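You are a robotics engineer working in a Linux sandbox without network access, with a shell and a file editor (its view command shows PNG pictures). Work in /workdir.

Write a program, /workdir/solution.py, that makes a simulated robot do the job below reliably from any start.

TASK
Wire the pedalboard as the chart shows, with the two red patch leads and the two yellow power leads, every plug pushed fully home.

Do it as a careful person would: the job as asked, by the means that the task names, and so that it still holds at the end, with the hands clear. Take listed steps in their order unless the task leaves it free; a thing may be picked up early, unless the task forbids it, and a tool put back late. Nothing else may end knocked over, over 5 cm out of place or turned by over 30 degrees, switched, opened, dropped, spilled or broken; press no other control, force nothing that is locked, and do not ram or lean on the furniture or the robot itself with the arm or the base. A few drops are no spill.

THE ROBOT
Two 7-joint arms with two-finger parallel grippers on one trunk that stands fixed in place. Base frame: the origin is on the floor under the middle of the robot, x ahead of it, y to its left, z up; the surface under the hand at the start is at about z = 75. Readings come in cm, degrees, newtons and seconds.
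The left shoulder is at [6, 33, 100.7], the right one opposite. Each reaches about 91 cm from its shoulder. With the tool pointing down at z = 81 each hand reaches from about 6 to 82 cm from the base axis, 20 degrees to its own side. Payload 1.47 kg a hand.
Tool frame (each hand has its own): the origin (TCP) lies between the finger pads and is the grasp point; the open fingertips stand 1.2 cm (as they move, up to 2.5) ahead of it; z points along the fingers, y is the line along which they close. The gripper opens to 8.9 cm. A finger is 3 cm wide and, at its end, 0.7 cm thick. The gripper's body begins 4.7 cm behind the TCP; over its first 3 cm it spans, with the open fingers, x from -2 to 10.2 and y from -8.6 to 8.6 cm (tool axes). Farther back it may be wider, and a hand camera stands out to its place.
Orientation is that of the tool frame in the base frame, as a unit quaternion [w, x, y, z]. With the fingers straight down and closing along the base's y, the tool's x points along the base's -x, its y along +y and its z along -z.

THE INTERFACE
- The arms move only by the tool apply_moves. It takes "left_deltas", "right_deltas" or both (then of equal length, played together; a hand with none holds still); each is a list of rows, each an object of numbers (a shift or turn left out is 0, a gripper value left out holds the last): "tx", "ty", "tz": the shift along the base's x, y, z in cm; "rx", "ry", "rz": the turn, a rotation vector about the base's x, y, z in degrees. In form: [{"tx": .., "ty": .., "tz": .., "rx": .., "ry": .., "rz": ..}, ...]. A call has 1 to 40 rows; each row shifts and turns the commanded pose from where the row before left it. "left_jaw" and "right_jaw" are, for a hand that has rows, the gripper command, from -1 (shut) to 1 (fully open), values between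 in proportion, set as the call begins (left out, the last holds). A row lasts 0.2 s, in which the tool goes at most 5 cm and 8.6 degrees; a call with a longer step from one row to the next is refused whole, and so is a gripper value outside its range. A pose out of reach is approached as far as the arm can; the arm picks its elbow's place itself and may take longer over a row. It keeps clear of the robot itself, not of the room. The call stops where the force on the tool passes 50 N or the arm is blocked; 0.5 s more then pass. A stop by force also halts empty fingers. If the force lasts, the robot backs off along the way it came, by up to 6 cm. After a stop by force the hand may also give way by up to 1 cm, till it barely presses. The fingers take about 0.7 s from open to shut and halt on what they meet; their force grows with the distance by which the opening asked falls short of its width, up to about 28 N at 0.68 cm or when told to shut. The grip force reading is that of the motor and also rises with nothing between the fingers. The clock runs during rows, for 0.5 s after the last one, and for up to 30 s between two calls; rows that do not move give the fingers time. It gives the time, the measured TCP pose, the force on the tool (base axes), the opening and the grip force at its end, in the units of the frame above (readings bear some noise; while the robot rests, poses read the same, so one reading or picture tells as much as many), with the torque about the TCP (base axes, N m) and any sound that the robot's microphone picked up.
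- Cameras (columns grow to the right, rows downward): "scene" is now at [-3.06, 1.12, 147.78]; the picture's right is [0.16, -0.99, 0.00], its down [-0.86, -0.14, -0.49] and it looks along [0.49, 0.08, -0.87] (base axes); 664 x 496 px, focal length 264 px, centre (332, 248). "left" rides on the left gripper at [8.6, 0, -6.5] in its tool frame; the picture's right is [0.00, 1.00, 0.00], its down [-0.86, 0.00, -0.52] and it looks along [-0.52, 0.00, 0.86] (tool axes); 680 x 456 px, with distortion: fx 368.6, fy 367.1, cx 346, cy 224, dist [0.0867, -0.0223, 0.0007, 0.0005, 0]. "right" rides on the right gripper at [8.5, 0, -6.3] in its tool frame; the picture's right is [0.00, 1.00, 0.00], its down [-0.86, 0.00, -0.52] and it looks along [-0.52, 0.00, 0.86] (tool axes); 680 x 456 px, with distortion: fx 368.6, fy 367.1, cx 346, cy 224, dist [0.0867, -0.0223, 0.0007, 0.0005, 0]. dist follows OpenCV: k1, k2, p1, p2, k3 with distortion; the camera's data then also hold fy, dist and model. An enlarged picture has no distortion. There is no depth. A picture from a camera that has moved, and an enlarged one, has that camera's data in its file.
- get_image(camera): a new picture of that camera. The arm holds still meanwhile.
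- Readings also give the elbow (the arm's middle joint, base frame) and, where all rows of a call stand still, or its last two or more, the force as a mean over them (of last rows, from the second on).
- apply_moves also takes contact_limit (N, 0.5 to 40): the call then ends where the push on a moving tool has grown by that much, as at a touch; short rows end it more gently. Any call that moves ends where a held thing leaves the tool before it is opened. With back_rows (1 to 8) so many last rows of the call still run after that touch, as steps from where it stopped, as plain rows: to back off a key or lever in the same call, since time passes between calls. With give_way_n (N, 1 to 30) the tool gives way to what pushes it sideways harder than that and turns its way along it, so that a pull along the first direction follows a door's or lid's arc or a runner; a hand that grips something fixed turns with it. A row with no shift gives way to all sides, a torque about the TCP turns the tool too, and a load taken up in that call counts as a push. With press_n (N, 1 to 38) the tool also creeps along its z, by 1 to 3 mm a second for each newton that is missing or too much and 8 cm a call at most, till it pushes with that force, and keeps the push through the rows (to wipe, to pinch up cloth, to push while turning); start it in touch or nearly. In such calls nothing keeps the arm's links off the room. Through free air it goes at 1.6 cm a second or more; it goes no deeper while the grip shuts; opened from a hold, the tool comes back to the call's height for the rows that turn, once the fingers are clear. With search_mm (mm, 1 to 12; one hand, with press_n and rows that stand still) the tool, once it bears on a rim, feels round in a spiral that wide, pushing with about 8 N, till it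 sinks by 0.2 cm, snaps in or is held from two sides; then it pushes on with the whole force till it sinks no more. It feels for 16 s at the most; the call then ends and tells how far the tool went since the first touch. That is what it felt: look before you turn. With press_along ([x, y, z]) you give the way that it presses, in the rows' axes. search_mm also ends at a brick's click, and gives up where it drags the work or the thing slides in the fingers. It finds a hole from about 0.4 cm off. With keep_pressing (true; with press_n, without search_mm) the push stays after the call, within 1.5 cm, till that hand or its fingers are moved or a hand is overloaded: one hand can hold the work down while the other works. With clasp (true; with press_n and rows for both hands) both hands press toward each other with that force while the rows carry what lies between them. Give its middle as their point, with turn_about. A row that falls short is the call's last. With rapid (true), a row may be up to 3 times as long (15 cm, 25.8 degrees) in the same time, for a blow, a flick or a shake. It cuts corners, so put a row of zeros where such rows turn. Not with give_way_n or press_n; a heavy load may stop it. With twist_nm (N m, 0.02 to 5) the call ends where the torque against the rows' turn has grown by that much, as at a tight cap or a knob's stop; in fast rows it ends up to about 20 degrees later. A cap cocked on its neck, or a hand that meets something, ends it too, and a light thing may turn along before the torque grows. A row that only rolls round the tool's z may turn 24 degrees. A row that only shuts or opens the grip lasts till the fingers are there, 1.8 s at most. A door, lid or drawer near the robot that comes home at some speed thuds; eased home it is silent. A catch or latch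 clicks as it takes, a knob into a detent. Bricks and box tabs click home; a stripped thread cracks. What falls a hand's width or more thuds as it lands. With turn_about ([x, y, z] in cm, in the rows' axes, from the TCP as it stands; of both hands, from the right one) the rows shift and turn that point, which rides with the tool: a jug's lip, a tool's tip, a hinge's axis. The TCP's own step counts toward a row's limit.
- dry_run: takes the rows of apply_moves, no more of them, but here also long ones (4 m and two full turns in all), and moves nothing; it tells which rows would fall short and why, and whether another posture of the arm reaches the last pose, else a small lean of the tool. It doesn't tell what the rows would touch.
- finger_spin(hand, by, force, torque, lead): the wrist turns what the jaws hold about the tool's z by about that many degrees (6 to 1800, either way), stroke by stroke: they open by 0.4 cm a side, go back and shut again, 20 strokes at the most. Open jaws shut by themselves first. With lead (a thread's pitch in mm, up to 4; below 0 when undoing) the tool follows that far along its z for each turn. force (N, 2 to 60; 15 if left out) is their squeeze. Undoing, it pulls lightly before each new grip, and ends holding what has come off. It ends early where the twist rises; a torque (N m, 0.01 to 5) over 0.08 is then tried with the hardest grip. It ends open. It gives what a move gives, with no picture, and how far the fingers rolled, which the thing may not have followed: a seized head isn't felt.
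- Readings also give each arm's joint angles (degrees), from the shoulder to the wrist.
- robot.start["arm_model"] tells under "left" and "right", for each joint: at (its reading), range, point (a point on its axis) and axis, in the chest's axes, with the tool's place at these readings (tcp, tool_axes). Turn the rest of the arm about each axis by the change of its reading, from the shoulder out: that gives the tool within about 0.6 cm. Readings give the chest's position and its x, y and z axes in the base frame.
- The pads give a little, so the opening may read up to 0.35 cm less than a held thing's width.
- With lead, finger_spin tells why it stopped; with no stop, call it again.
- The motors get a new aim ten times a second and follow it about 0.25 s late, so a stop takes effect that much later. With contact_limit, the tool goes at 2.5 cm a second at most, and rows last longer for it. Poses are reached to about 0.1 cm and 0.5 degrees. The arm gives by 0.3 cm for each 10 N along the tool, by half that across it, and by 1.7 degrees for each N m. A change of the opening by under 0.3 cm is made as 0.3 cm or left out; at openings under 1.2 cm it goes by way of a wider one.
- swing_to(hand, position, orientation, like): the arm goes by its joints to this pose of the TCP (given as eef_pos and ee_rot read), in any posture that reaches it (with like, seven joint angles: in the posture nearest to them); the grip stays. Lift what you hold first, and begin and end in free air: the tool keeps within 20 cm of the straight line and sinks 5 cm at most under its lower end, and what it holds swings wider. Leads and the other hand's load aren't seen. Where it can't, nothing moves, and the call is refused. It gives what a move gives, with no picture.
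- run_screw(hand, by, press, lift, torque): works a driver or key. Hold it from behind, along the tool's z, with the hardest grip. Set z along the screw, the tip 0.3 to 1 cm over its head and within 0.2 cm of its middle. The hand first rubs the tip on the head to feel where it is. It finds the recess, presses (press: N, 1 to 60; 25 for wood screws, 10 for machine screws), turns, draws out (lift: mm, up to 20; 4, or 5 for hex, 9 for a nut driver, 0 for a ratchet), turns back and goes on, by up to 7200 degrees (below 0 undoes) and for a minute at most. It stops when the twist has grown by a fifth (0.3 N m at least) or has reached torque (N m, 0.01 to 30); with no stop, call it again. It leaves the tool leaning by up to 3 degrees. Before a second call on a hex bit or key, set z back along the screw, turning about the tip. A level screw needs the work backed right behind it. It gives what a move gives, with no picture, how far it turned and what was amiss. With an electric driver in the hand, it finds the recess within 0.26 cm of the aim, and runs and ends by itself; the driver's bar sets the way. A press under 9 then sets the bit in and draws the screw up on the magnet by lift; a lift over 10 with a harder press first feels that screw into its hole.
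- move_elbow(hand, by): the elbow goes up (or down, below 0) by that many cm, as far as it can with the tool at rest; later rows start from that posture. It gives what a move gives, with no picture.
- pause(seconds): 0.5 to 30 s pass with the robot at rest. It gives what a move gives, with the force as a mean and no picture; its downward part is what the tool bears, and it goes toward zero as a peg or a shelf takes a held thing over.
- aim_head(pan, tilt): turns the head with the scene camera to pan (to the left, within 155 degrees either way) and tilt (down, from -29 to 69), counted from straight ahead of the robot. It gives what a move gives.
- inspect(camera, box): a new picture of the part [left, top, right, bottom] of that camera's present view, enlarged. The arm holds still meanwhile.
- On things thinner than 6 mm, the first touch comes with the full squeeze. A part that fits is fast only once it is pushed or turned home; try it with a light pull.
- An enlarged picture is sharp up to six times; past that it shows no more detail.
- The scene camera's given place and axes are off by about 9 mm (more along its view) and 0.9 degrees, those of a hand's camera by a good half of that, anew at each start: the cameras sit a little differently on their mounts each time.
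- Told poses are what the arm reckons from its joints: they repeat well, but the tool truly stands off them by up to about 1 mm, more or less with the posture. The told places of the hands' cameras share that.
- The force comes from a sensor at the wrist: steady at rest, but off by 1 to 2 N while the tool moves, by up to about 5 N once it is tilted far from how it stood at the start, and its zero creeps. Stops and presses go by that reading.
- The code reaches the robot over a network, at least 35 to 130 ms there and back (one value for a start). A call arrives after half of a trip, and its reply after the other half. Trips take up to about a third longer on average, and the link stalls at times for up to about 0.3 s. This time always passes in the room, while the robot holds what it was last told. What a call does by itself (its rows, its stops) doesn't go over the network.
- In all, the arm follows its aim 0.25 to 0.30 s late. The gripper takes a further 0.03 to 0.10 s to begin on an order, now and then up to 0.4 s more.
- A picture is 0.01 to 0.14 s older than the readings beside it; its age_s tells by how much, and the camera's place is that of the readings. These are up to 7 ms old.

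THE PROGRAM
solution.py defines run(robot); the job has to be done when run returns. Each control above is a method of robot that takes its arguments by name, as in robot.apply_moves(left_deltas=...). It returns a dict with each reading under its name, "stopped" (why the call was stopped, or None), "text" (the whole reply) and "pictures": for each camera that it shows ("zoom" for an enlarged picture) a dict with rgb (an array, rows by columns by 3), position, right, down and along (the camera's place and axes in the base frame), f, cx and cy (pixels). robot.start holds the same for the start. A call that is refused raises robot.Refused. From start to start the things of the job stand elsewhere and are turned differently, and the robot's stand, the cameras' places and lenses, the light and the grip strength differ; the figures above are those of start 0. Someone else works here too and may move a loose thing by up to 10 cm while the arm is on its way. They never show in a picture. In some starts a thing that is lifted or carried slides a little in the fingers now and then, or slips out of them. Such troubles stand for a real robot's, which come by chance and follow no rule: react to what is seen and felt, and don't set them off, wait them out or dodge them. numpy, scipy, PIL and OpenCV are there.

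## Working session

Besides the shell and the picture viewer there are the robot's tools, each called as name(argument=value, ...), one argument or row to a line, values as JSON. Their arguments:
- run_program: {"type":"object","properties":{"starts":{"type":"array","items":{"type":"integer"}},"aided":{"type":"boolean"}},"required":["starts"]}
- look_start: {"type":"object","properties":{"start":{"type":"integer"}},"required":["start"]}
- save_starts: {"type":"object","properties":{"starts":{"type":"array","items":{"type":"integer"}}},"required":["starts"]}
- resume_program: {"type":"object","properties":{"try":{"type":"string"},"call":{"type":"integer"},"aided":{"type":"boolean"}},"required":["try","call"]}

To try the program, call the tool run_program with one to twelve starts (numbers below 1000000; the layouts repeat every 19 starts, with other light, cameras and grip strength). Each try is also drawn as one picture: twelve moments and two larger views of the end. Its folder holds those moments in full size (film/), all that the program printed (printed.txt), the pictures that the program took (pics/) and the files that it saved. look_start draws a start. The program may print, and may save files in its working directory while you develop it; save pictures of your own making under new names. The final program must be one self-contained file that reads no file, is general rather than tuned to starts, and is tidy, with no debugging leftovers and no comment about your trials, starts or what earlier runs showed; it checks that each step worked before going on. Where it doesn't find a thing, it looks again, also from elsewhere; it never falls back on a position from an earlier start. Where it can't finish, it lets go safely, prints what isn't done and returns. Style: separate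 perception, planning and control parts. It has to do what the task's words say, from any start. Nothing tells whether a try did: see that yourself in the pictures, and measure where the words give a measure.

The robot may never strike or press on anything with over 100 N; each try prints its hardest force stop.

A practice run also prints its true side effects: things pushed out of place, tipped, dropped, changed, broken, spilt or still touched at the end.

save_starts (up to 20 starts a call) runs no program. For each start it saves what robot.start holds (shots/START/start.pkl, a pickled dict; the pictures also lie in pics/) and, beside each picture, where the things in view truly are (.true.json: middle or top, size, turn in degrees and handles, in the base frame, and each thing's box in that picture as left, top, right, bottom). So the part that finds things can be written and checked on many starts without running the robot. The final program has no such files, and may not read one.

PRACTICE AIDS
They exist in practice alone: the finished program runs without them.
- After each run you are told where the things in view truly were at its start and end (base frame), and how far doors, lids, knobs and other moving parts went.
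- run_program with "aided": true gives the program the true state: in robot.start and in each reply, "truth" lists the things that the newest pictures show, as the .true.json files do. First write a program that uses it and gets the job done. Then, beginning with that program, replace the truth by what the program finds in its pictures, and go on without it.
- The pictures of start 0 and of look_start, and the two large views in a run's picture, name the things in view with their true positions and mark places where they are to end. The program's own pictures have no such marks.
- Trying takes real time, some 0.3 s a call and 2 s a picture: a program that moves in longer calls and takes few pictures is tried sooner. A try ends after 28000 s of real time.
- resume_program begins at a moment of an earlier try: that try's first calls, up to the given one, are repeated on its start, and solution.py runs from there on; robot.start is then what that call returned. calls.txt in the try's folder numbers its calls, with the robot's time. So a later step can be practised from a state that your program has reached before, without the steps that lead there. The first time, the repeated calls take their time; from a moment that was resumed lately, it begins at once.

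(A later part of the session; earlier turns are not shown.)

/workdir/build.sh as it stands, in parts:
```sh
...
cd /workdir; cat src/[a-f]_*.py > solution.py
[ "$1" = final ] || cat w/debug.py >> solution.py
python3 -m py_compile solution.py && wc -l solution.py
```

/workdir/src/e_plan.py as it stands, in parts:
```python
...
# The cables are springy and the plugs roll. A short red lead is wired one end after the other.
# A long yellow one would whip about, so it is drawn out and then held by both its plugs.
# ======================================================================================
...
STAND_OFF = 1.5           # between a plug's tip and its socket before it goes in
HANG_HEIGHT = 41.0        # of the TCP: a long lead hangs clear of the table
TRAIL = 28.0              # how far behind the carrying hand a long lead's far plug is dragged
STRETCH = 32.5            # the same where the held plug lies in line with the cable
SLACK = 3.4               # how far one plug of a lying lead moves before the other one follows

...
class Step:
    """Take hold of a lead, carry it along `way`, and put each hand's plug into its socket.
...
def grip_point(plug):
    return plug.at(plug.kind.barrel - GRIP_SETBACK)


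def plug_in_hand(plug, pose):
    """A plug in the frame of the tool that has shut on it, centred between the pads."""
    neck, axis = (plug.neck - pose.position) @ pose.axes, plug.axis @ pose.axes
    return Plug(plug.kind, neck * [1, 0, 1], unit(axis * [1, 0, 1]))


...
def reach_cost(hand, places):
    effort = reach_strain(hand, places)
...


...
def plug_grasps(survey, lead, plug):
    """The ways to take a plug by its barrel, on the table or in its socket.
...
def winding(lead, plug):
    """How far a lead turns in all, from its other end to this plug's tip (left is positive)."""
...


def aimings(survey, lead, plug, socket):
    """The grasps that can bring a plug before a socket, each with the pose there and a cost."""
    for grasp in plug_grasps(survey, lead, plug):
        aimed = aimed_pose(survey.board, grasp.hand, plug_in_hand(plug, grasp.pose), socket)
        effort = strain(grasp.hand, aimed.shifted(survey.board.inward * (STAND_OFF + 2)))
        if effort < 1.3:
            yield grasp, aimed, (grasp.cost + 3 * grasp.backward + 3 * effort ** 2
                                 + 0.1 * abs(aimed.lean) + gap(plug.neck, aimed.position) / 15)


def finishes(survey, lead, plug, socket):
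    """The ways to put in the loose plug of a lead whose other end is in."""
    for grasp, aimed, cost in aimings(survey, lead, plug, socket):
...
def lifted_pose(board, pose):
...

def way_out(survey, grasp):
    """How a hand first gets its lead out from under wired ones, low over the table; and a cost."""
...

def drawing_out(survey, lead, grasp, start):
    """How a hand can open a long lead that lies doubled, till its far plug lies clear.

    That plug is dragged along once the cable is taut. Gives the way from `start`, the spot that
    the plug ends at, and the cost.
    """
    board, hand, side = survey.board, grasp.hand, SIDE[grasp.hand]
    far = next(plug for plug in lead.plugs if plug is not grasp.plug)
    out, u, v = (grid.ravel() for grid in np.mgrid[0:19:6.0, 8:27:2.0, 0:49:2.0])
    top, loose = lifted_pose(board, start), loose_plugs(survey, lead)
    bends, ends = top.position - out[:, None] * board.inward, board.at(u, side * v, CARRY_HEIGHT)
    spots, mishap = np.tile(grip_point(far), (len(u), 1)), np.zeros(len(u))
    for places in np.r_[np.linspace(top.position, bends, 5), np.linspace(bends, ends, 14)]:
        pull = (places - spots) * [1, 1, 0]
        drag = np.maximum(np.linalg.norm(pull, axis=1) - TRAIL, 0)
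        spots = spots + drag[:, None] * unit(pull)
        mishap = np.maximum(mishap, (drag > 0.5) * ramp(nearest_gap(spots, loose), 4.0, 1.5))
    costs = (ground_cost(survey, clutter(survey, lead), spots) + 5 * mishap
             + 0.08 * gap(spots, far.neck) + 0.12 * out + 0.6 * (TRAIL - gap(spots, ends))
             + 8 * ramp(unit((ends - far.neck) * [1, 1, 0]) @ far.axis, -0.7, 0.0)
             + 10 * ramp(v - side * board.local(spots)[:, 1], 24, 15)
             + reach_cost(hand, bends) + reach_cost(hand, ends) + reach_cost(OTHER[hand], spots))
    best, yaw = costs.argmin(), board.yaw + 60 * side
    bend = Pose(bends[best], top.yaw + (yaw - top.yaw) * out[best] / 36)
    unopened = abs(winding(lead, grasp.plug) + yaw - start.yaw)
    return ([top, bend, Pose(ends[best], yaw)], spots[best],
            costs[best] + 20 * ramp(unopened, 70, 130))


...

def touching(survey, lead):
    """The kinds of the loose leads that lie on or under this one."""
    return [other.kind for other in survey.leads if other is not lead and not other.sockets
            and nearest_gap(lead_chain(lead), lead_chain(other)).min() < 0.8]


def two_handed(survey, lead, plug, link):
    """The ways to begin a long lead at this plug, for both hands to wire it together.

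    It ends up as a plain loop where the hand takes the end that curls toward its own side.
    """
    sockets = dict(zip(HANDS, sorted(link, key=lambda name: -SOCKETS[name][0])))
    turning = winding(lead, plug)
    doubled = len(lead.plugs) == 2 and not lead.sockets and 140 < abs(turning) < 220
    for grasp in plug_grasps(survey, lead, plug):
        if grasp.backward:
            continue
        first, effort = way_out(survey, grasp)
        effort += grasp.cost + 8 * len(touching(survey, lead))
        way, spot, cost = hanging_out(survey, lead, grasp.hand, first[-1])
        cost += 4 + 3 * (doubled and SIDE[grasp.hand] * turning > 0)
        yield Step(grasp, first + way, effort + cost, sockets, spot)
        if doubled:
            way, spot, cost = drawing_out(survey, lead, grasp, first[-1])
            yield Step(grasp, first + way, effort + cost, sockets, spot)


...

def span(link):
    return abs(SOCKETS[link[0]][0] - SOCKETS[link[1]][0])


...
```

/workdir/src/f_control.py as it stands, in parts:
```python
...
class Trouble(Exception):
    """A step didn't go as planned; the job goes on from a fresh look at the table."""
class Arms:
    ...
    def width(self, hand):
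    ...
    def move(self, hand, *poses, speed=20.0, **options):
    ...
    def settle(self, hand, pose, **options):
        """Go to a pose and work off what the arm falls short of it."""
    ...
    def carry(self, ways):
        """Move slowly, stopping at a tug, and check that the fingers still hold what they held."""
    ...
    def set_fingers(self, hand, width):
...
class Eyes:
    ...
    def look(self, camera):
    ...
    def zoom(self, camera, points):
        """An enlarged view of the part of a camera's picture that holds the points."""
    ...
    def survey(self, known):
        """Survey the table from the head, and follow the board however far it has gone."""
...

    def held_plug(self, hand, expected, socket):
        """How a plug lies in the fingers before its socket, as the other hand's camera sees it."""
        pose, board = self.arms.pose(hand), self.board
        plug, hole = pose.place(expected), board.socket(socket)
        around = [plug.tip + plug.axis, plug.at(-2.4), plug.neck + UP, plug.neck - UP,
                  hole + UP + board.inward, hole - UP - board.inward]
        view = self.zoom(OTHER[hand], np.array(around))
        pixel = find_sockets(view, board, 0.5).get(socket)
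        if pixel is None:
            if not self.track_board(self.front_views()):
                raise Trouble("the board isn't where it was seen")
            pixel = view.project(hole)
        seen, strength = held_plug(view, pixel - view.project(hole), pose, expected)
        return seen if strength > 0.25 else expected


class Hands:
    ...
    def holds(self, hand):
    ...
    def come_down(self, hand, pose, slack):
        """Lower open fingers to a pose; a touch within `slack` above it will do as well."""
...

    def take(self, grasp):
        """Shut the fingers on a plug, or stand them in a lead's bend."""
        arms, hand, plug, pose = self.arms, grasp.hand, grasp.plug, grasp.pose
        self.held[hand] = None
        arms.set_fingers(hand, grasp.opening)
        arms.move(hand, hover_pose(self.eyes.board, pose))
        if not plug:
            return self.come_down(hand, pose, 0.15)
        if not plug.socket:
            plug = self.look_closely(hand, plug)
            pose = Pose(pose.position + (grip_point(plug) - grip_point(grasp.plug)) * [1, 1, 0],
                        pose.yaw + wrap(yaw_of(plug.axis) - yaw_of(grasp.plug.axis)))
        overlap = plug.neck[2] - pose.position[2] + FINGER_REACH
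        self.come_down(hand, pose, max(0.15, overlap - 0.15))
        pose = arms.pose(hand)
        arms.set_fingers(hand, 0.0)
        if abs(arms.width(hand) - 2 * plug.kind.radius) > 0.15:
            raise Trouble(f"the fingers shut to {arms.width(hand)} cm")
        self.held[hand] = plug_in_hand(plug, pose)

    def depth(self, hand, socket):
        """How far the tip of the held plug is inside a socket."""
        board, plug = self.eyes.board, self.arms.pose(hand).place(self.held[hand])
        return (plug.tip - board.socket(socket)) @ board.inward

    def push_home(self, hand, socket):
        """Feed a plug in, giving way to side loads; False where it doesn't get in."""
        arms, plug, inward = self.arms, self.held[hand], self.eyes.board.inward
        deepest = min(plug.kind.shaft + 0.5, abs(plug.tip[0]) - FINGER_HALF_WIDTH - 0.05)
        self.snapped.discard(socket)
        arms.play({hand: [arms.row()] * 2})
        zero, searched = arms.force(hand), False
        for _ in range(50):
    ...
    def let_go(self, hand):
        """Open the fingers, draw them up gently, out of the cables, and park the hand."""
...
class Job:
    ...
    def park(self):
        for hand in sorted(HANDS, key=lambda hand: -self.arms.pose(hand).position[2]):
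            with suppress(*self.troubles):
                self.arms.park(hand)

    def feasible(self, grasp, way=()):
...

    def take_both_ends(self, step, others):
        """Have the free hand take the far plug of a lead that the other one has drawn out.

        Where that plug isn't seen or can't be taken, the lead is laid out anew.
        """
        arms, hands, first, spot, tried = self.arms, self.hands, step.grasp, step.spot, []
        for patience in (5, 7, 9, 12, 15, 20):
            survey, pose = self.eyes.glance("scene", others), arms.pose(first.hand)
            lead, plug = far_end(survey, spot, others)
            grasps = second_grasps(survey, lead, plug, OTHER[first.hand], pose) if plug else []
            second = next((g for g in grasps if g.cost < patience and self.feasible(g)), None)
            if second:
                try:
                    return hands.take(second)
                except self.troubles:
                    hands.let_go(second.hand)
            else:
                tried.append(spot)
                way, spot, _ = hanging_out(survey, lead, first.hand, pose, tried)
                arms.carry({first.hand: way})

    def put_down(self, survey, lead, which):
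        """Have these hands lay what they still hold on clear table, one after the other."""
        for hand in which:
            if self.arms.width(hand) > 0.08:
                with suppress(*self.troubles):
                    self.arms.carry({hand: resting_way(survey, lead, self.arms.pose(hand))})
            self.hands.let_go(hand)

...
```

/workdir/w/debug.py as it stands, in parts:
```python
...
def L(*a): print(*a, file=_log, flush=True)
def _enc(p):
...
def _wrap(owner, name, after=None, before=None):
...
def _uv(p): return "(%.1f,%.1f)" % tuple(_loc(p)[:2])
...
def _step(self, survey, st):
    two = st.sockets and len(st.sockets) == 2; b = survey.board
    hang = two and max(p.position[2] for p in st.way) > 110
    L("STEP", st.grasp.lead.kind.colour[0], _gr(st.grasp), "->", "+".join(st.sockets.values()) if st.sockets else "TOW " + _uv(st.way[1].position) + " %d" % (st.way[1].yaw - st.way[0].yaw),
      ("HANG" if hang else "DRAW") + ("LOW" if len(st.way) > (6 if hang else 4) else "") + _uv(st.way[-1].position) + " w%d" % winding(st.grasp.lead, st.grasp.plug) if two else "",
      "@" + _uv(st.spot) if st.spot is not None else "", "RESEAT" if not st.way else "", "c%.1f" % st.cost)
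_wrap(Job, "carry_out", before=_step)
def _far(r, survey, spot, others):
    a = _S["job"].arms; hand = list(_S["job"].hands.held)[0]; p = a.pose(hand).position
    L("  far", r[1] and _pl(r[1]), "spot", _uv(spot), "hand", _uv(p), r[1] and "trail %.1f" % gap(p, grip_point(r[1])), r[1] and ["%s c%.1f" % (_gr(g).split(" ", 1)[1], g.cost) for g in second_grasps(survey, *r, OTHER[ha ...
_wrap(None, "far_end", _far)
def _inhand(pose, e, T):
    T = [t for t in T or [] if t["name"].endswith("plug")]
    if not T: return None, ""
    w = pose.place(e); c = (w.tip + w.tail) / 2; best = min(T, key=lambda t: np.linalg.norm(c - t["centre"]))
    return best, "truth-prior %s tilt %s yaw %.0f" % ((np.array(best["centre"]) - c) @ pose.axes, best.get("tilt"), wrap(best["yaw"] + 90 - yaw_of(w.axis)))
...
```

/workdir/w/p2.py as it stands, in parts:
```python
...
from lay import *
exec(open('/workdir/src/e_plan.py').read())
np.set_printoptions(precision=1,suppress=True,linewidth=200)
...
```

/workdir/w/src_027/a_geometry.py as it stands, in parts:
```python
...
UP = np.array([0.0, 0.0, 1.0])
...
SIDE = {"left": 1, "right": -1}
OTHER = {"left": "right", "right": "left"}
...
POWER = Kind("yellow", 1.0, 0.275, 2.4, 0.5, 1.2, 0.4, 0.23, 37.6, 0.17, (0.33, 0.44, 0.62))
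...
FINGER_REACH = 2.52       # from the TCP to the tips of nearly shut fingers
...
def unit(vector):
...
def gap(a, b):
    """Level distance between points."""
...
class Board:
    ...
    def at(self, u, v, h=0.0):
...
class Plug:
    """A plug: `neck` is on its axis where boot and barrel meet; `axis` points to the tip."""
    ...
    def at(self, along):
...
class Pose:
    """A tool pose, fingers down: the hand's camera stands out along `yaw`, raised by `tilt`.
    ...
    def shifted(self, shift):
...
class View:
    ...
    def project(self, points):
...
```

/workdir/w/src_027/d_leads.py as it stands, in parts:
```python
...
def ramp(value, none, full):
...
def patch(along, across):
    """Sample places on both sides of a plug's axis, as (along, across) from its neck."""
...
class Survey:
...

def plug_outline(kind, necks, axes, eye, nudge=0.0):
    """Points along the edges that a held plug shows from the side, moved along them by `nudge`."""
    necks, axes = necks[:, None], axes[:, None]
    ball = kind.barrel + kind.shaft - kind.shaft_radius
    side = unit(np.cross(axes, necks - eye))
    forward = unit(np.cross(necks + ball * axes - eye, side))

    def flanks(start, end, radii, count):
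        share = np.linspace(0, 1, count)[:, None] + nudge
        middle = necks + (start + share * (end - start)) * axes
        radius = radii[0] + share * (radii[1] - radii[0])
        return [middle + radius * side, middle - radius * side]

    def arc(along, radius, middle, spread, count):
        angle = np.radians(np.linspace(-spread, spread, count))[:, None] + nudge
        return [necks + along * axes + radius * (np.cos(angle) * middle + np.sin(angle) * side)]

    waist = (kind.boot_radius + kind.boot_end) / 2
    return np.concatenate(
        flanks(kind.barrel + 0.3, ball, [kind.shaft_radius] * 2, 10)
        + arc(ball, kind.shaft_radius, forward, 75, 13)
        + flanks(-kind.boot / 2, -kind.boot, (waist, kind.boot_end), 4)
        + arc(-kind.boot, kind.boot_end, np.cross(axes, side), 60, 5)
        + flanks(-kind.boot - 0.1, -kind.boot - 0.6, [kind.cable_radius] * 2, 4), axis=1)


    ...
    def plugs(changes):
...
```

```bash
cd /workdir; cp -r src w/src_028; python3 - <<'E'
import re
def cut(s,start,end,new=''):
    i=s.index(start);j=s.index(end,i);return s[:i]+new+s[j:]
# ---------- perception
s=open('src/d_leads.py').read()
s=s.replace('''def plug_outline(kind''','''def boot_match(view, yellow, necks):
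    """How well a view shows a power plug (0 to 1) that hangs tip down from each of the necks."""
    near = unit((view.position - necks.mean(0)) * [1, 1, 0])
    axes = np.array([-UP, np.cross(UP, near), near])

    def share(along, across, radius):
        places = patch(along, across)
        points = np.c_[places, np.sqrt(np.maximum(radius ** 2 - places[:, 1] ** 2, 0))] @ axes
        pixels = view.project(necks[:, None] + points)
        return ndimage.map_coordinates(yellow, [pixels[..., 1], pixels[..., 0]], order=1).mean(1)

    boot = share((-1.5, -1.1, -0.7), (0.06,), 0.2) * share((-0.4, -0.15), (0.05, 0.25), 0.36)
    return (boot * (1 - share((0.1, 0.25, 0.6, 1.5), (0.15,), POWER.radius))
            * (1 - 0.7 * share((-1.0, -0.3), (0.6,), 0.0)))


def hanging_plug(views, place):
    """The power plug that hangs near a place, where all the views agree on one; else None."""
    layers = []
    for view in views:
        r, g, b = np.moveaxis(np.log(cv2.GaussianBlur(view.rgb, (0, 0), 0.7) + 6.0), -1, 0)
        layers.append(ramp(g - b, 0.55, 0.9) * ramp(abs(r - g - 0.15), 0.45, 0.3))
    for reach, step in ((4.5, 0.2), (0.4, 0.05)):
        steps = np.arange(-reach, reach + step / 2, step)
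        necks = place + np.stack(np.meshgrid(steps, steps, steps), -1).reshape(-1, 3)
        scores = np.ones(len(necks))
        for view, layer in zip(views, layers):
            scores *= boot_match(view, layer, necks)
            good = scores >= 0.2 * scores.max()
            necks, scores = necks[good], scores[good]
        weight = (scores > 0.9 * scores.max()) * (gap(necks, necks[scores.argmax()]) < 0.5)
        if scores.max() < 0.15:
            return None
        place = weight @ necks / weight.sum()
    return Plug(POWER, place, -UP)


def plug_outline(kind''')
open('src/d_leads.py','w').write(s)
# ---------- planning
s=open('src/e_plan.py').read()
s=s.replace("so it is drawn out and then held by both its plugs.","so it is hung up and then held by both its plugs.")
s=cut(s,'HANG_HEIGHT = 41.0','SLACK = 3.4','HANG = np.array([0.0, 8.0, 35.7])      # from the far plug of a hanging lead to the left hand\n')
s=cut(s,'def drawing_out(','def touching(','''def hanging_place(board, hand):
    """Where a long lead's far plug is to hang from a hand: ahead of the robot, over the table."""
    x, _, z = board.at(19.0, 0.0, 18.6)
    return np.array([x, 4.0 * SIDE[hand], z])


def hanging_way(board, grasp, start):
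    """The way on which a hand lifts a long lead clear of the table, its plug pointing outward."""
    side, facing = SIDE[grasp.hand], -1 if grasp.backward else 1
    top = Pose(hanging_place(board, grasp.hand) + HANG * [1, side, 1],
               90.0 * side * facing, -35.0 * facing)
    lifted = lifted_pose(board, start)
    return [lifted, lifted.shifted((top.position - lifted.position) * [0.3, 0.3, 0.65]), top]


def catching_pose(hand, neck, short=0.0):
    """The pose with level fingers round a power plug that hangs tip down, or that much short."""
    pose = Pose(grip_point(Plug(POWER, neck, -UP)), 75.0 * SIDE[hand], -90.0)
    return pose.shifted(-(FINGER_REACH - 1.2 + short) * pose.axes[:, 2])


def spread_pose(hand, pose, place):
    """The pose, fingers down again, in which a hand holds its end of a lead caught at a place."""
    return Pose(place + [0.0, 13.0 * SIDE[hand], 2.0], pose.yaw)


''')
s=cut(s,'    turning = winding(lead, plug)\n    doubled','def span(','''    for grasp in plug_grasps(survey, lead, plug):
        way, cost = way_out(survey, grasp)
        way += hanging_way(survey.board, grasp, way[-1])
        cost += (grasp.cost + 4 * grasp.backward + 8 * len(touching(survey, lead))
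                 + 3 * ramp(SIDE[grasp.hand] * winding(lead, plug), 0, 120)
                 + reach_cost(grasp.hand, way[-2].position))
        yield Step(grasp, way, cost, sockets, hanging_place(survey.board, grasp.hand))


''')
open('src/e_plan.py','w').write(s)
# ---------- control
s=open('src/f_control.py').read()
s=s.replace('''    def held_plug(self, hand, expected, socket):''','''    def hanging_plug(self, hand, place):
        """The plug that hangs near a place, as the head and a hand see it once it is still."""
        around, last = place + 7.0 * np.r_[np.eye(3), -np.eye(3)], None
        for _ in range(5):
            plug = hanging_plug([self.look(hand), self.zoom("scene", around)], place)
            if plug and last and np.linalg.norm(plug.neck - last.neck) < 0.25:
                return plug
            self.robot.pause(seconds=2.0)
            last = plug
        raise Trouble("no plug hangs still where it should")

    def held_plug(self, hand, expected, socket):''')
s=s.replace('''        self.come_down(hand, pose, max(0.15, overlap - 0.15))
        pose = arms.pose(hand)
        arms.set_fingers(hand, 0.0)
        if abs(arms.width(hand) - 2 * plug.kind.radius) > 0.15:
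            raise Trouble(f"the fingers shut to {arms.width(hand)} cm")
        self.held[hand] = plug_in_hand(plug, pose)
''','''        self.come_down(hand, pose, max(0.15, overlap - 0.15))
        self.shut_on(hand, plug)

    def catch(self, hand, place):
        """Take the plug that hangs from the other hand at about that place."""
        arms, ready = self.arms, catching_pose(hand, place, 10.0)
        self.held[hand] = None
        way = [replace(ready.shifted([0.0, 12.0 * SIDE[hand], 10.0]), tilt=-30.0), ready]
        for _ in range(3):
            arms.set_fingers(hand, 5.0)
            arms.move(hand, *way)
            with suppress(Trouble):
                plug = self.eyes.hanging_plug(hand, place)
                way = [catching_pose(hand, plug.neck, 6.0), ready]
                arms.move(hand, way[0])
                arms.settle(hand, catching_pose(hand, plug.neck))
                return self.shut_on(hand, plug)
        self.let_go(hand)
''')
s=s.replace('''    def take(self, grasp):''','''    def shut_on(self, hand, plug):
        arms, pose = self.arms, self.arms.pose(hand)
        arms.set_fingers(hand, 0.0)
        if abs(arms.width(hand) - 2 * plug.kind.radius) > 0.15:
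            raise Trouble(f"the fingers shut to {arms.width(hand)} cm")
        self.held[hand] = plug_in_hand(plug, pose)

    def take(self, grasp):''')
s=s.replace('''        way = [replace(ready.shifted([0.0, 12.0 * SIDE[hand], 10.0]), tilt=-30.0), ready]
        for _ in range(3):
            arms.set_fingers(hand, 5.0)
            arms.move(hand, *way)
            with suppress(Trouble):
                plug = self.eyes.hanging_plug(hand, place)
                way = [catching_pose(hand, plug.neck, 6.0), ready]
                arms.move(hand, way[0])
''','''        arms.move(hand, replace(ready.shifted([0.0, 12.0 * SIDE[hand], 10.0]), tilt=-30.0))
        for _ in range(3):
            arms.set_fingers(hand, 5.0)
            arms.move(hand, ready)
            with suppress(Trouble):
                plug = self.eyes.hanging_plug(hand, place)
                arms.move(hand, catching_pose(hand, plug.neck, 6.0))
''')
s=cut(s,'    def take_both_ends(','    def put_down(')
s=s.replace('''            with suppress(*self.troubles):
                self.take_both_ends(step, [other for other in self.known if other is not wired])
''','''            hands.catch(OTHER[step.grasp.hand], step.spot)
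            self.arms.carry({hand: [spread_pose(hand, self.arms.pose(hand), step.spot)]
                             for hand in hands.held})
''')
open('src/f_control.py','w').write(s)
# ---------- debug
s=open('w/debug.py').read()
s=cut(s,'def _far(r','def _inhand(','''_hp = hanging_plug
def hanging_plug(views, place):
    t0 = _time.process_time(); r = _hp(views, place); _S["g"] = _S.get("g", 0) + 1
    T = [t for t in _S.get("truth") or [] if t["name"] == "power plug" and np.linalg.norm(place - t["centre"]) < 12]
    true = np.array(T[0]["centre"]) + 1.1 * UP if T else None
    L("  hang", _S["g"], r and r.neck - place, "err", r.neck - true if r and T else None, "true", true - place if T else None, T and T[0].get("tilt"), "%.1fs" % (_time.process_time() - t0))
    _pk.dump(dict(pics=[_enc(v.picture) for v in views], mounts=_S["job"].eyes.mounts, hand=_S["catcher"], place=place, true=true), open("hang%02d.pkl" % _S["g"], "wb"))
    return Plug(POWER, true, -UP) if T and FALLBACK and not (r and np.linalg.norm(r.neck - true) < 0.6) else r
FALLBACK = False
_wrap(Hands, "catch", lambda r, self, hand, place: L("  caught", self.holds(hand), self.arms.width(hand), *[self.arms.reading[h + "_joint angles"] for h in (hand, OTHER[hand])]), lambda self, hand, place: _S.__setitem__("catcher", hand))
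''')
s=s.replace('''("HANG" if hang else "DRAW") + ("LOW" if len(st.way) > (6 if hang else 4) else "") + _uv(st.way[-1].position) + " w%d"''','''"HANG" + "LOW" * (len(st.way) > 4) + "BACK" * st.grasp.backward + " w%d"''').replace("    hang = two and max(p.position[2] for p in st.way) > 110\n","")
open('w/debug.py','w').write(s)
E
./build.sh; cat w/p2.py; cat w/roll.py
```

```text
2138 solution.py
import sys,time; sys.path.insert(0,'/workdir/w')
from lay import *
exec(open('/workdir/src/e_plan.py').read())
np.set_printoptions(precision=1,suppress=True,linewidth=200)
LINKS=[('fuzz OUT','chorus IN'),('chorus OUT','delay IN'),('chorus DC','supply 9V'),('delay DC','supply 12V')]
def pl(b,p): return p.socket or "(%.0f,%.0f,%d)" % (*b.local(p.neck)[:2], wrap(yaw_of(p.axis) - b.yaw))
def uv(b,p): return "(%.0f,%.0f)"%tuple(b.local(p)[:2])
def how(st):
    hang=max(p.position[2] for p in st.way)>110
    return ('H' if hang else 'N')+('L' if len(st.way)>(6 if hang else 4) else '')
def show(b,st):
    g=st.grasp;w=(pl(b,g.plug) if g.plug else 'hook'+uv(b,g.pose.position))+('^' if 2.8<g.pose.position[2]-b.table<4 else '')
    to='+'.join(st.sockets.values()) if st.sockets else uv(b,st.way[-1].position)
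    if not st.sockets: to="TOW"+uv(b,st.way[1].position)+"t%d"%(st.way[1].yaw-st.way[0].yaw)
    if st.sockets and len(st.sockets)==2: to=to[:5]+how(st)+uv(b,st.way[-1].position)
    return f"{g.lead.kind.colour[0]}{w}>{to}{' @'+uv(b,st.spot) if st.spot is not None else ''} {g.hand[0]}{g.pose.yaw:.0f}/{g.opening:.1f} c{st.cost:.1f}"
def loads(f):
    d=pickle.load(open(f,'rb'))
    for p in d['pics']: p['rgb']=cv2.imdecode(p['rgb'],1)
    b=Board(*d['board']);K={'red':JACK,'yellow':POWER}
    known=[Lead(K[l[0][0]],[Plug(K[c],n,a,s) for c,n,a,s in l],None) for l in d['known'] if l]
    return [View(p,d['mount']) for p in d['pics']],b,known,d
def distinct(b,steps,n):
    out=[];seen=set()
    for x in steps:
        k=show(b,x).rsplit(' ',2)[0]
        if k not in seen: seen.add(k);out.append(show(b,x))
        if len(out)==n: break
    return ' | '.join(out)
if __name__=='__main__':
  for f in sys.argv[1:] or range(19):
    if str(f).isdigit(): V,b=layout(int(f));known=[]
    else: V,b,known,d=loads(f)
    t0=time.time();s=survey_table(V,b,known);t1=time.time()
    st=next_steps(s,LINKS,[],[])
    print(str(f)[-20:],'%.1f %.1f'%(t1-t0,time.time()-t1),distinct(b,st,3))
# the order of steps that the planner picks when each step comes out as predicted
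import sys; sys.path.insert(0,'/workdir/w')
from p2 import *
def wired(s,kind,link):
    b=s.board;(v0,_),(v1,_)=SOCKETS[link[0]],SOCKETS[link[1]];r=abs(v0-v1)/2;u0=kind.barrel+kind.boot
    leg=max((kind.cable-np.pi*r)/2,0);ru=r if leg else 11.5;a=np.linspace(0,np.pi,int(2*(kind.cable-2*leg)));t=np.arange(0,leg,.5)
    u=np.r_[u0+t,u0+leg+ru*np.sin(a),u0+t[::-1]];v=np.r_[v0+0*t,(v0+v1)/2+(v0-v1)/2*np.cos(a),v1+0*t];h=5.4-(u-u0)*(.17 if kind is JACK else .4)
    P=s.view.onto(b.at(u,v,np.maximum(h,.2)),b.table+.45);plugs=[plug_in_socket(b,n) for n in link]
    return Lead(kind,plugs,raised_cable(P,plugs,s.view,b))
def towed(st):
    g=st.grasp;l=g.lead;ends,turns,out=nudgings(g) if g.plug else trailings(g);k=(gap(ends,st.way[1].position)+abs(turns-(st.way[1].yaw-st.way[0].yaw))).argmin()
    o=outline(l);T=turns[k:k+1]/(2 if g.plug else 1);c=lambda P:carried(P,o[-1],out[k,-1][None],T)[0]
    fix=out[k,:-1]-c(o[:-1]);w=np.linspace(1,-1,len(l.cable))[:,None]
    return Lead(l.kind,[Plug(p.kind,c(p.neck[None])[0]+f,heading(yaw_of(p.axis)+T[0])) for p,f in zip(l.plugs,fix)],c(l.cable)+np.maximum(w,0)*fix[0]+np.maximum(-w,0)*fix[-1])
for n in map(int,sys.argv[1:]) if sys.argv[1:] else range(19):
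    V,b=layout(n);s=survey_table(V,b,[]);out=[];taken=[]
    s.leads=[l for l in s.leads if not l.sockets];s.proud={}
    for _ in range(8):
        if not open_links(s,LINKS): break
        st=next_steps(s,LINKS,[],taken)[0];l=st.grasp.lead;taken.append(st)
        if st.sockets:
            link=next(k for k in LINKS if set(st.sockets.values())<=set(k));new=wired(s,l.kind,link);s.proud.update({x:0 for x in link})
            out.append(['R1','R2','Y2','Y1'][LINKS.index(link)]+show(b,st).split('>')[0][1:]+('@%.0f'%b.local(st.spot)[1])+st.grasp.hand[0]+(how(st) if l.kind is POWER else '')+' c%.0f'%st.cost)
        else: new=towed(st);out.append(re.sub(r' [lr]-?\d+/\S+','',show(b,st)) if (re:=__import__('re')) else 0)
        s.leads=[x for x in s.leads if x is not l]+[new]
    print(n,' | '.join(out),flush=True)
```

```bash
cd /workdir && wc -l src/*.py w/debug.py && cat build.sh && cat src/a_geometry.py
```

```text
   231 src/a_geometry.py
   170 src/b_board.py
    60 src/c_chart.py
   386 src/d_leads.py
   646 src/e_plan.py
   535 src/f_control.py
   110 w/debug.py
  2138 total
#!/bin/bash
cd /workdir; cat src/[a-f]_*.py > solution.py
[ "$1" = final ] || cat w/debug.py >> solution.py
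python3 -m py_compile solution.py && wc -l solution.py
"""Wire a pedalboard as its chart shows, with two red patch leads and two yellow power leads.

The file has four parts: geometry, perception (pictures to facts), planning (facts to the next
step) and control (steps to motions). Lengths are in cm, angles in degrees, forces in newtons.
"""
import itertools
from contextlib import suppress
from dataclasses import astuple, dataclass, replace
from functools import cached_property

import cv2
import numpy as np
from scipy import ndimage, optimize
from scipy.spatial.transform import Rotation

# ======================================================================================
# Geometry: the parts of the job, frames and cameras
# ======================================================================================

UP = np.array([0.0, 0.0, 1.0])
HANDS = ("left", "right")
SIDE = {"left": 1, "right": -1}
OTHER = {"left": "right", "right": "left"}
TABLE_Z = 75.0


@dataclass(frozen=True)
class Kind:
    """A kind of lead: the sizes of its plugs, its cable and the socket that takes it."""
    colour: str
    shaft: float
    shaft_radius: float
    barrel: float
    radius: float
    boot: float
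    boot_radius: float
    boot_end: float
    cable: float
    cable_radius: float
    rings: tuple


JACK = Kind("red", 3.0, 0.3175, 3.0, 0.7, 1.2, 0.56, 0.29, 23.7, 0.22, (0.36, 0.78))
POWER = Kind("yellow", 1.0, 0.275, 2.4, 0.5, 1.2, 0.4, 0.23, 37.6, 0.17, (0.33, 0.44, 0.62))
KINDS = (JACK, POWER)

# Sockets from left to right: place along the board's front (left is positive) and kind.
SOCKETS = {
    "fuzz IN": (22.4, JACK), "fuzz OUT": (14.8, JACK),
    "chorus IN": (10.0, JACK), "chorus DC": (6.2, POWER), "chorus OUT": (2.4, JACK),
    "delay IN": (-2.4, JACK), "delay DC": (-6.2, POWER), "delay OUT": (-10.0, JACK),
    "supply 18V": (-14.8, POWER), "supply 12V": (-18.6, POWER), "supply 9V": (-22.4, POWER),
}
SOCKET_HEIGHT = 5.4
PEDAL_PITCH = 12.4
PEDAL_HEIGHT = 8.0
KNOB_HEIGHT = 9.4
BOARD_HALF_LENGTH = 25.4
BOARD_DEPTH = 12.2

# A hand's camera in the tool's frame: its place, and its picture's right, down and along.
CAMERA = np.array([8.6, 0.0, -6.5])
CAMERA_AXES = np.array([[0.0, 1.0, 0.0], [-0.855, 0.0, -0.519], [-0.519, 0.0, 0.855]])
FINGER_REACH = 2.52       # from the TCP to the tips of nearly shut fingers
FINGER_HALF_WIDTH = 1.5
FINGER_THICKNESS = 0.7
GRIP_SETBACK = 1.8        # from the front of a plug's barrel to the middle of the pads


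def unit(vector):
    return vector / np.maximum(np.linalg.norm(vector, axis=-1, keepdims=True), 1e-9)


def heading(yaw, pitch=0.0):
    """Unit vector with that compass angle and that rise."""
    yaw, pitch = np.radians(np.broadcast_arrays(yaw, pitch))
    return np.stack([np.cos(yaw) * np.cos(pitch), np.sin(yaw) * np.cos(pitch), np.sin(pitch)], -1)


def yaw_of(vector):
    return np.degrees(np.arctan2(vector[..., 1], vector[..., 0]))


def wrap(angle):
    return (angle + 180.0) % 360.0 - 180.0


def gap(a, b):
    """Level distance between points."""
    return np.linalg.norm(a[..., :2] - b[..., :2], axis=-1)


@dataclass(frozen=True)
class Board:
    """The board's frame: u runs out of its front, v to the left, h up from the table."""
    x: float
    y: float
    table: float
    yaw: float

    @property
    def inward(self):
        return heading(self.yaw)

    def at(self, u, v, h=0.0):
        u, v, h = (np.asarray(c, float)[..., None] for c in (u, v, h))
        origin = np.array([self.x, self.y, self.table])
        return origin - u * self.inward + v * heading(self.yaw + 90) + h * UP

    def local(self, points):
        axes = np.array([-self.inward, heading(self.yaw + 90), UP])
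        return (points - np.array([self.x, self.y, self.table])) @ axes.T

    def socket(self, name):
        return self.at(0.0, SOCKETS[name][0], SOCKET_HEIGHT)

    def moved_from(self, other):
        return max(gap(self.at(0, v), other.at(0, v)) for v in (-22.0, 22.0))


@dataclass(frozen=True, eq=False)
class Plug:
    """A plug: `neck` is on its axis where boot and barrel meet; `axis` points to the tip."""
    kind: Kind
    neck: np.ndarray
    axis: np.ndarray
    socket: str = None

    def at(self, along):
        return self.neck + np.asarray(along, float)[..., None] * self.axis

    @property
    def tip(self):
        return self.at(self.kind.barrel + self.kind.shaft)

    @property
    def tail(self):
        return self.at(-self.kind.boot)


@dataclass(eq=False)
class Lead:
    """A lead: its plugs as far as seen, and its cable from the first of them on."""
    kind: Kind
    plugs: list
    cable: np.ndarray

    @property
    def sockets(self):
        return [plug.socket for plug in self.plugs if plug.socket]

    def cable_from(self, plug):
        return self.cable if plug is self.plugs[0] else self.cable[::-1]


@dataclass(frozen=True, eq=False)
class Pose:
    """A tool pose, fingers down: the hand's camera stands out along `yaw`, raised by `tilt`.

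    The yaw counts whole turns, as the wrist does.
    """
    position: np.ndarray
    yaw: float
    tilt: float = 0.0
    lean: float = 0.0

    @property
    def axes(self):
        turn = Rotation.from_euler("ZXY", [self.yaw, self.lean, -self.tilt], degrees=True)
        return turn.as_matrix() @ np.diag([1.0, -1.0, -1.0])

    def shifted(self, shift):
        return replace(self, position=self.position + shift)

    def at_height(self, z):
        return self.shifted(UP * (z - self.position[2]))

    def place(self, plug):
        """A plug given in the tool's frame, in the base frame."""
        return Plug(plug.kind, self.position + self.axes @ plug.neck, self.axes @ plug.axis)


class View:
    """A picture with its camera; `mount` is the camera's shift and turn from its told pose."""

    def __init__(self, picture, mount=np.zeros(6)):
        self.picture = picture
        self.rgb = picture["rgb"]
        axes = np.array([picture["right"], picture["down"], picture["along"]], float).T
        self.position = np.array(picture["position"], float) + axes @ mount[:3]
        self.axes = axes @ Rotation.from_rotvec(mount[3:], degrees=True).as_matrix()
        self.focal = np.array([picture["f"], picture.get("fy", picture["f"])], float)
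        self.centre = np.array([picture["cx"], picture["cy"]], float)
        self.distortion = picture.get("dist", (0.0,) * 5)
        self.size = np.array(self.rgb.shape[1::-1])

    def project(self, points):
        local = (points - self.position) @ self.axes
        depth = np.maximum(local[..., 2], 1e-3)
        x, y = np.clip(local[..., 0] / depth, -1.8, 1.8), np.clip(local[..., 1] / depth, -1.8, 1.8)
        k1, k2, p1, p2, k3 = self.distortion
        r = x * x + y * y
        gain = 1 + r * (k1 + r * (k2 + r * k3))
        bent = [x * gain + 2 * p1 * x * y + p2 * (r + 2 * x * x),
                y * gain + 2 * p2 * x * y + p1 * (r + 2 * y * y)]
        return np.stack(bent, -1) * self.focal + self.centre

    def margin(self, points):
        """How far inside the picture the points fall, in pixels."""
        pixels = self.project(points)
        return np.minimum(pixels, self.size - 1 - pixels).min(-1)

    def sample(self, points):
        """The colours seen at a two-dimensional grid of points."""
        pixels = self.project(points).astype(np.float32)
        colours = cv2.remap(self.rgb.astype(np.float32), pixels[..., 0], pixels[..., 1],
                            cv2.INTER_CUBIC, borderMode=cv2.BORDER_REPLICATE)
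        return np.clip(colours, 0, 255)

    def box(self, points):
        """The part of the picture that holds the points."""
        pixels = self.project(np.reshape(points, (-1, 3)))
        low = np.clip(pixels.min(0), 0, self.size - 20)
        return [int(c) for c in np.r_[low, np.clip(pixels.max(0), low + 20, self.size)]]

    def onto(self, points, z):
        """Where the lines of sight through the points meet the level plane at z."""
        rays = points - self.position
        return self.position + rays * ((z - self.position[2]) / rays[..., 2:])
```

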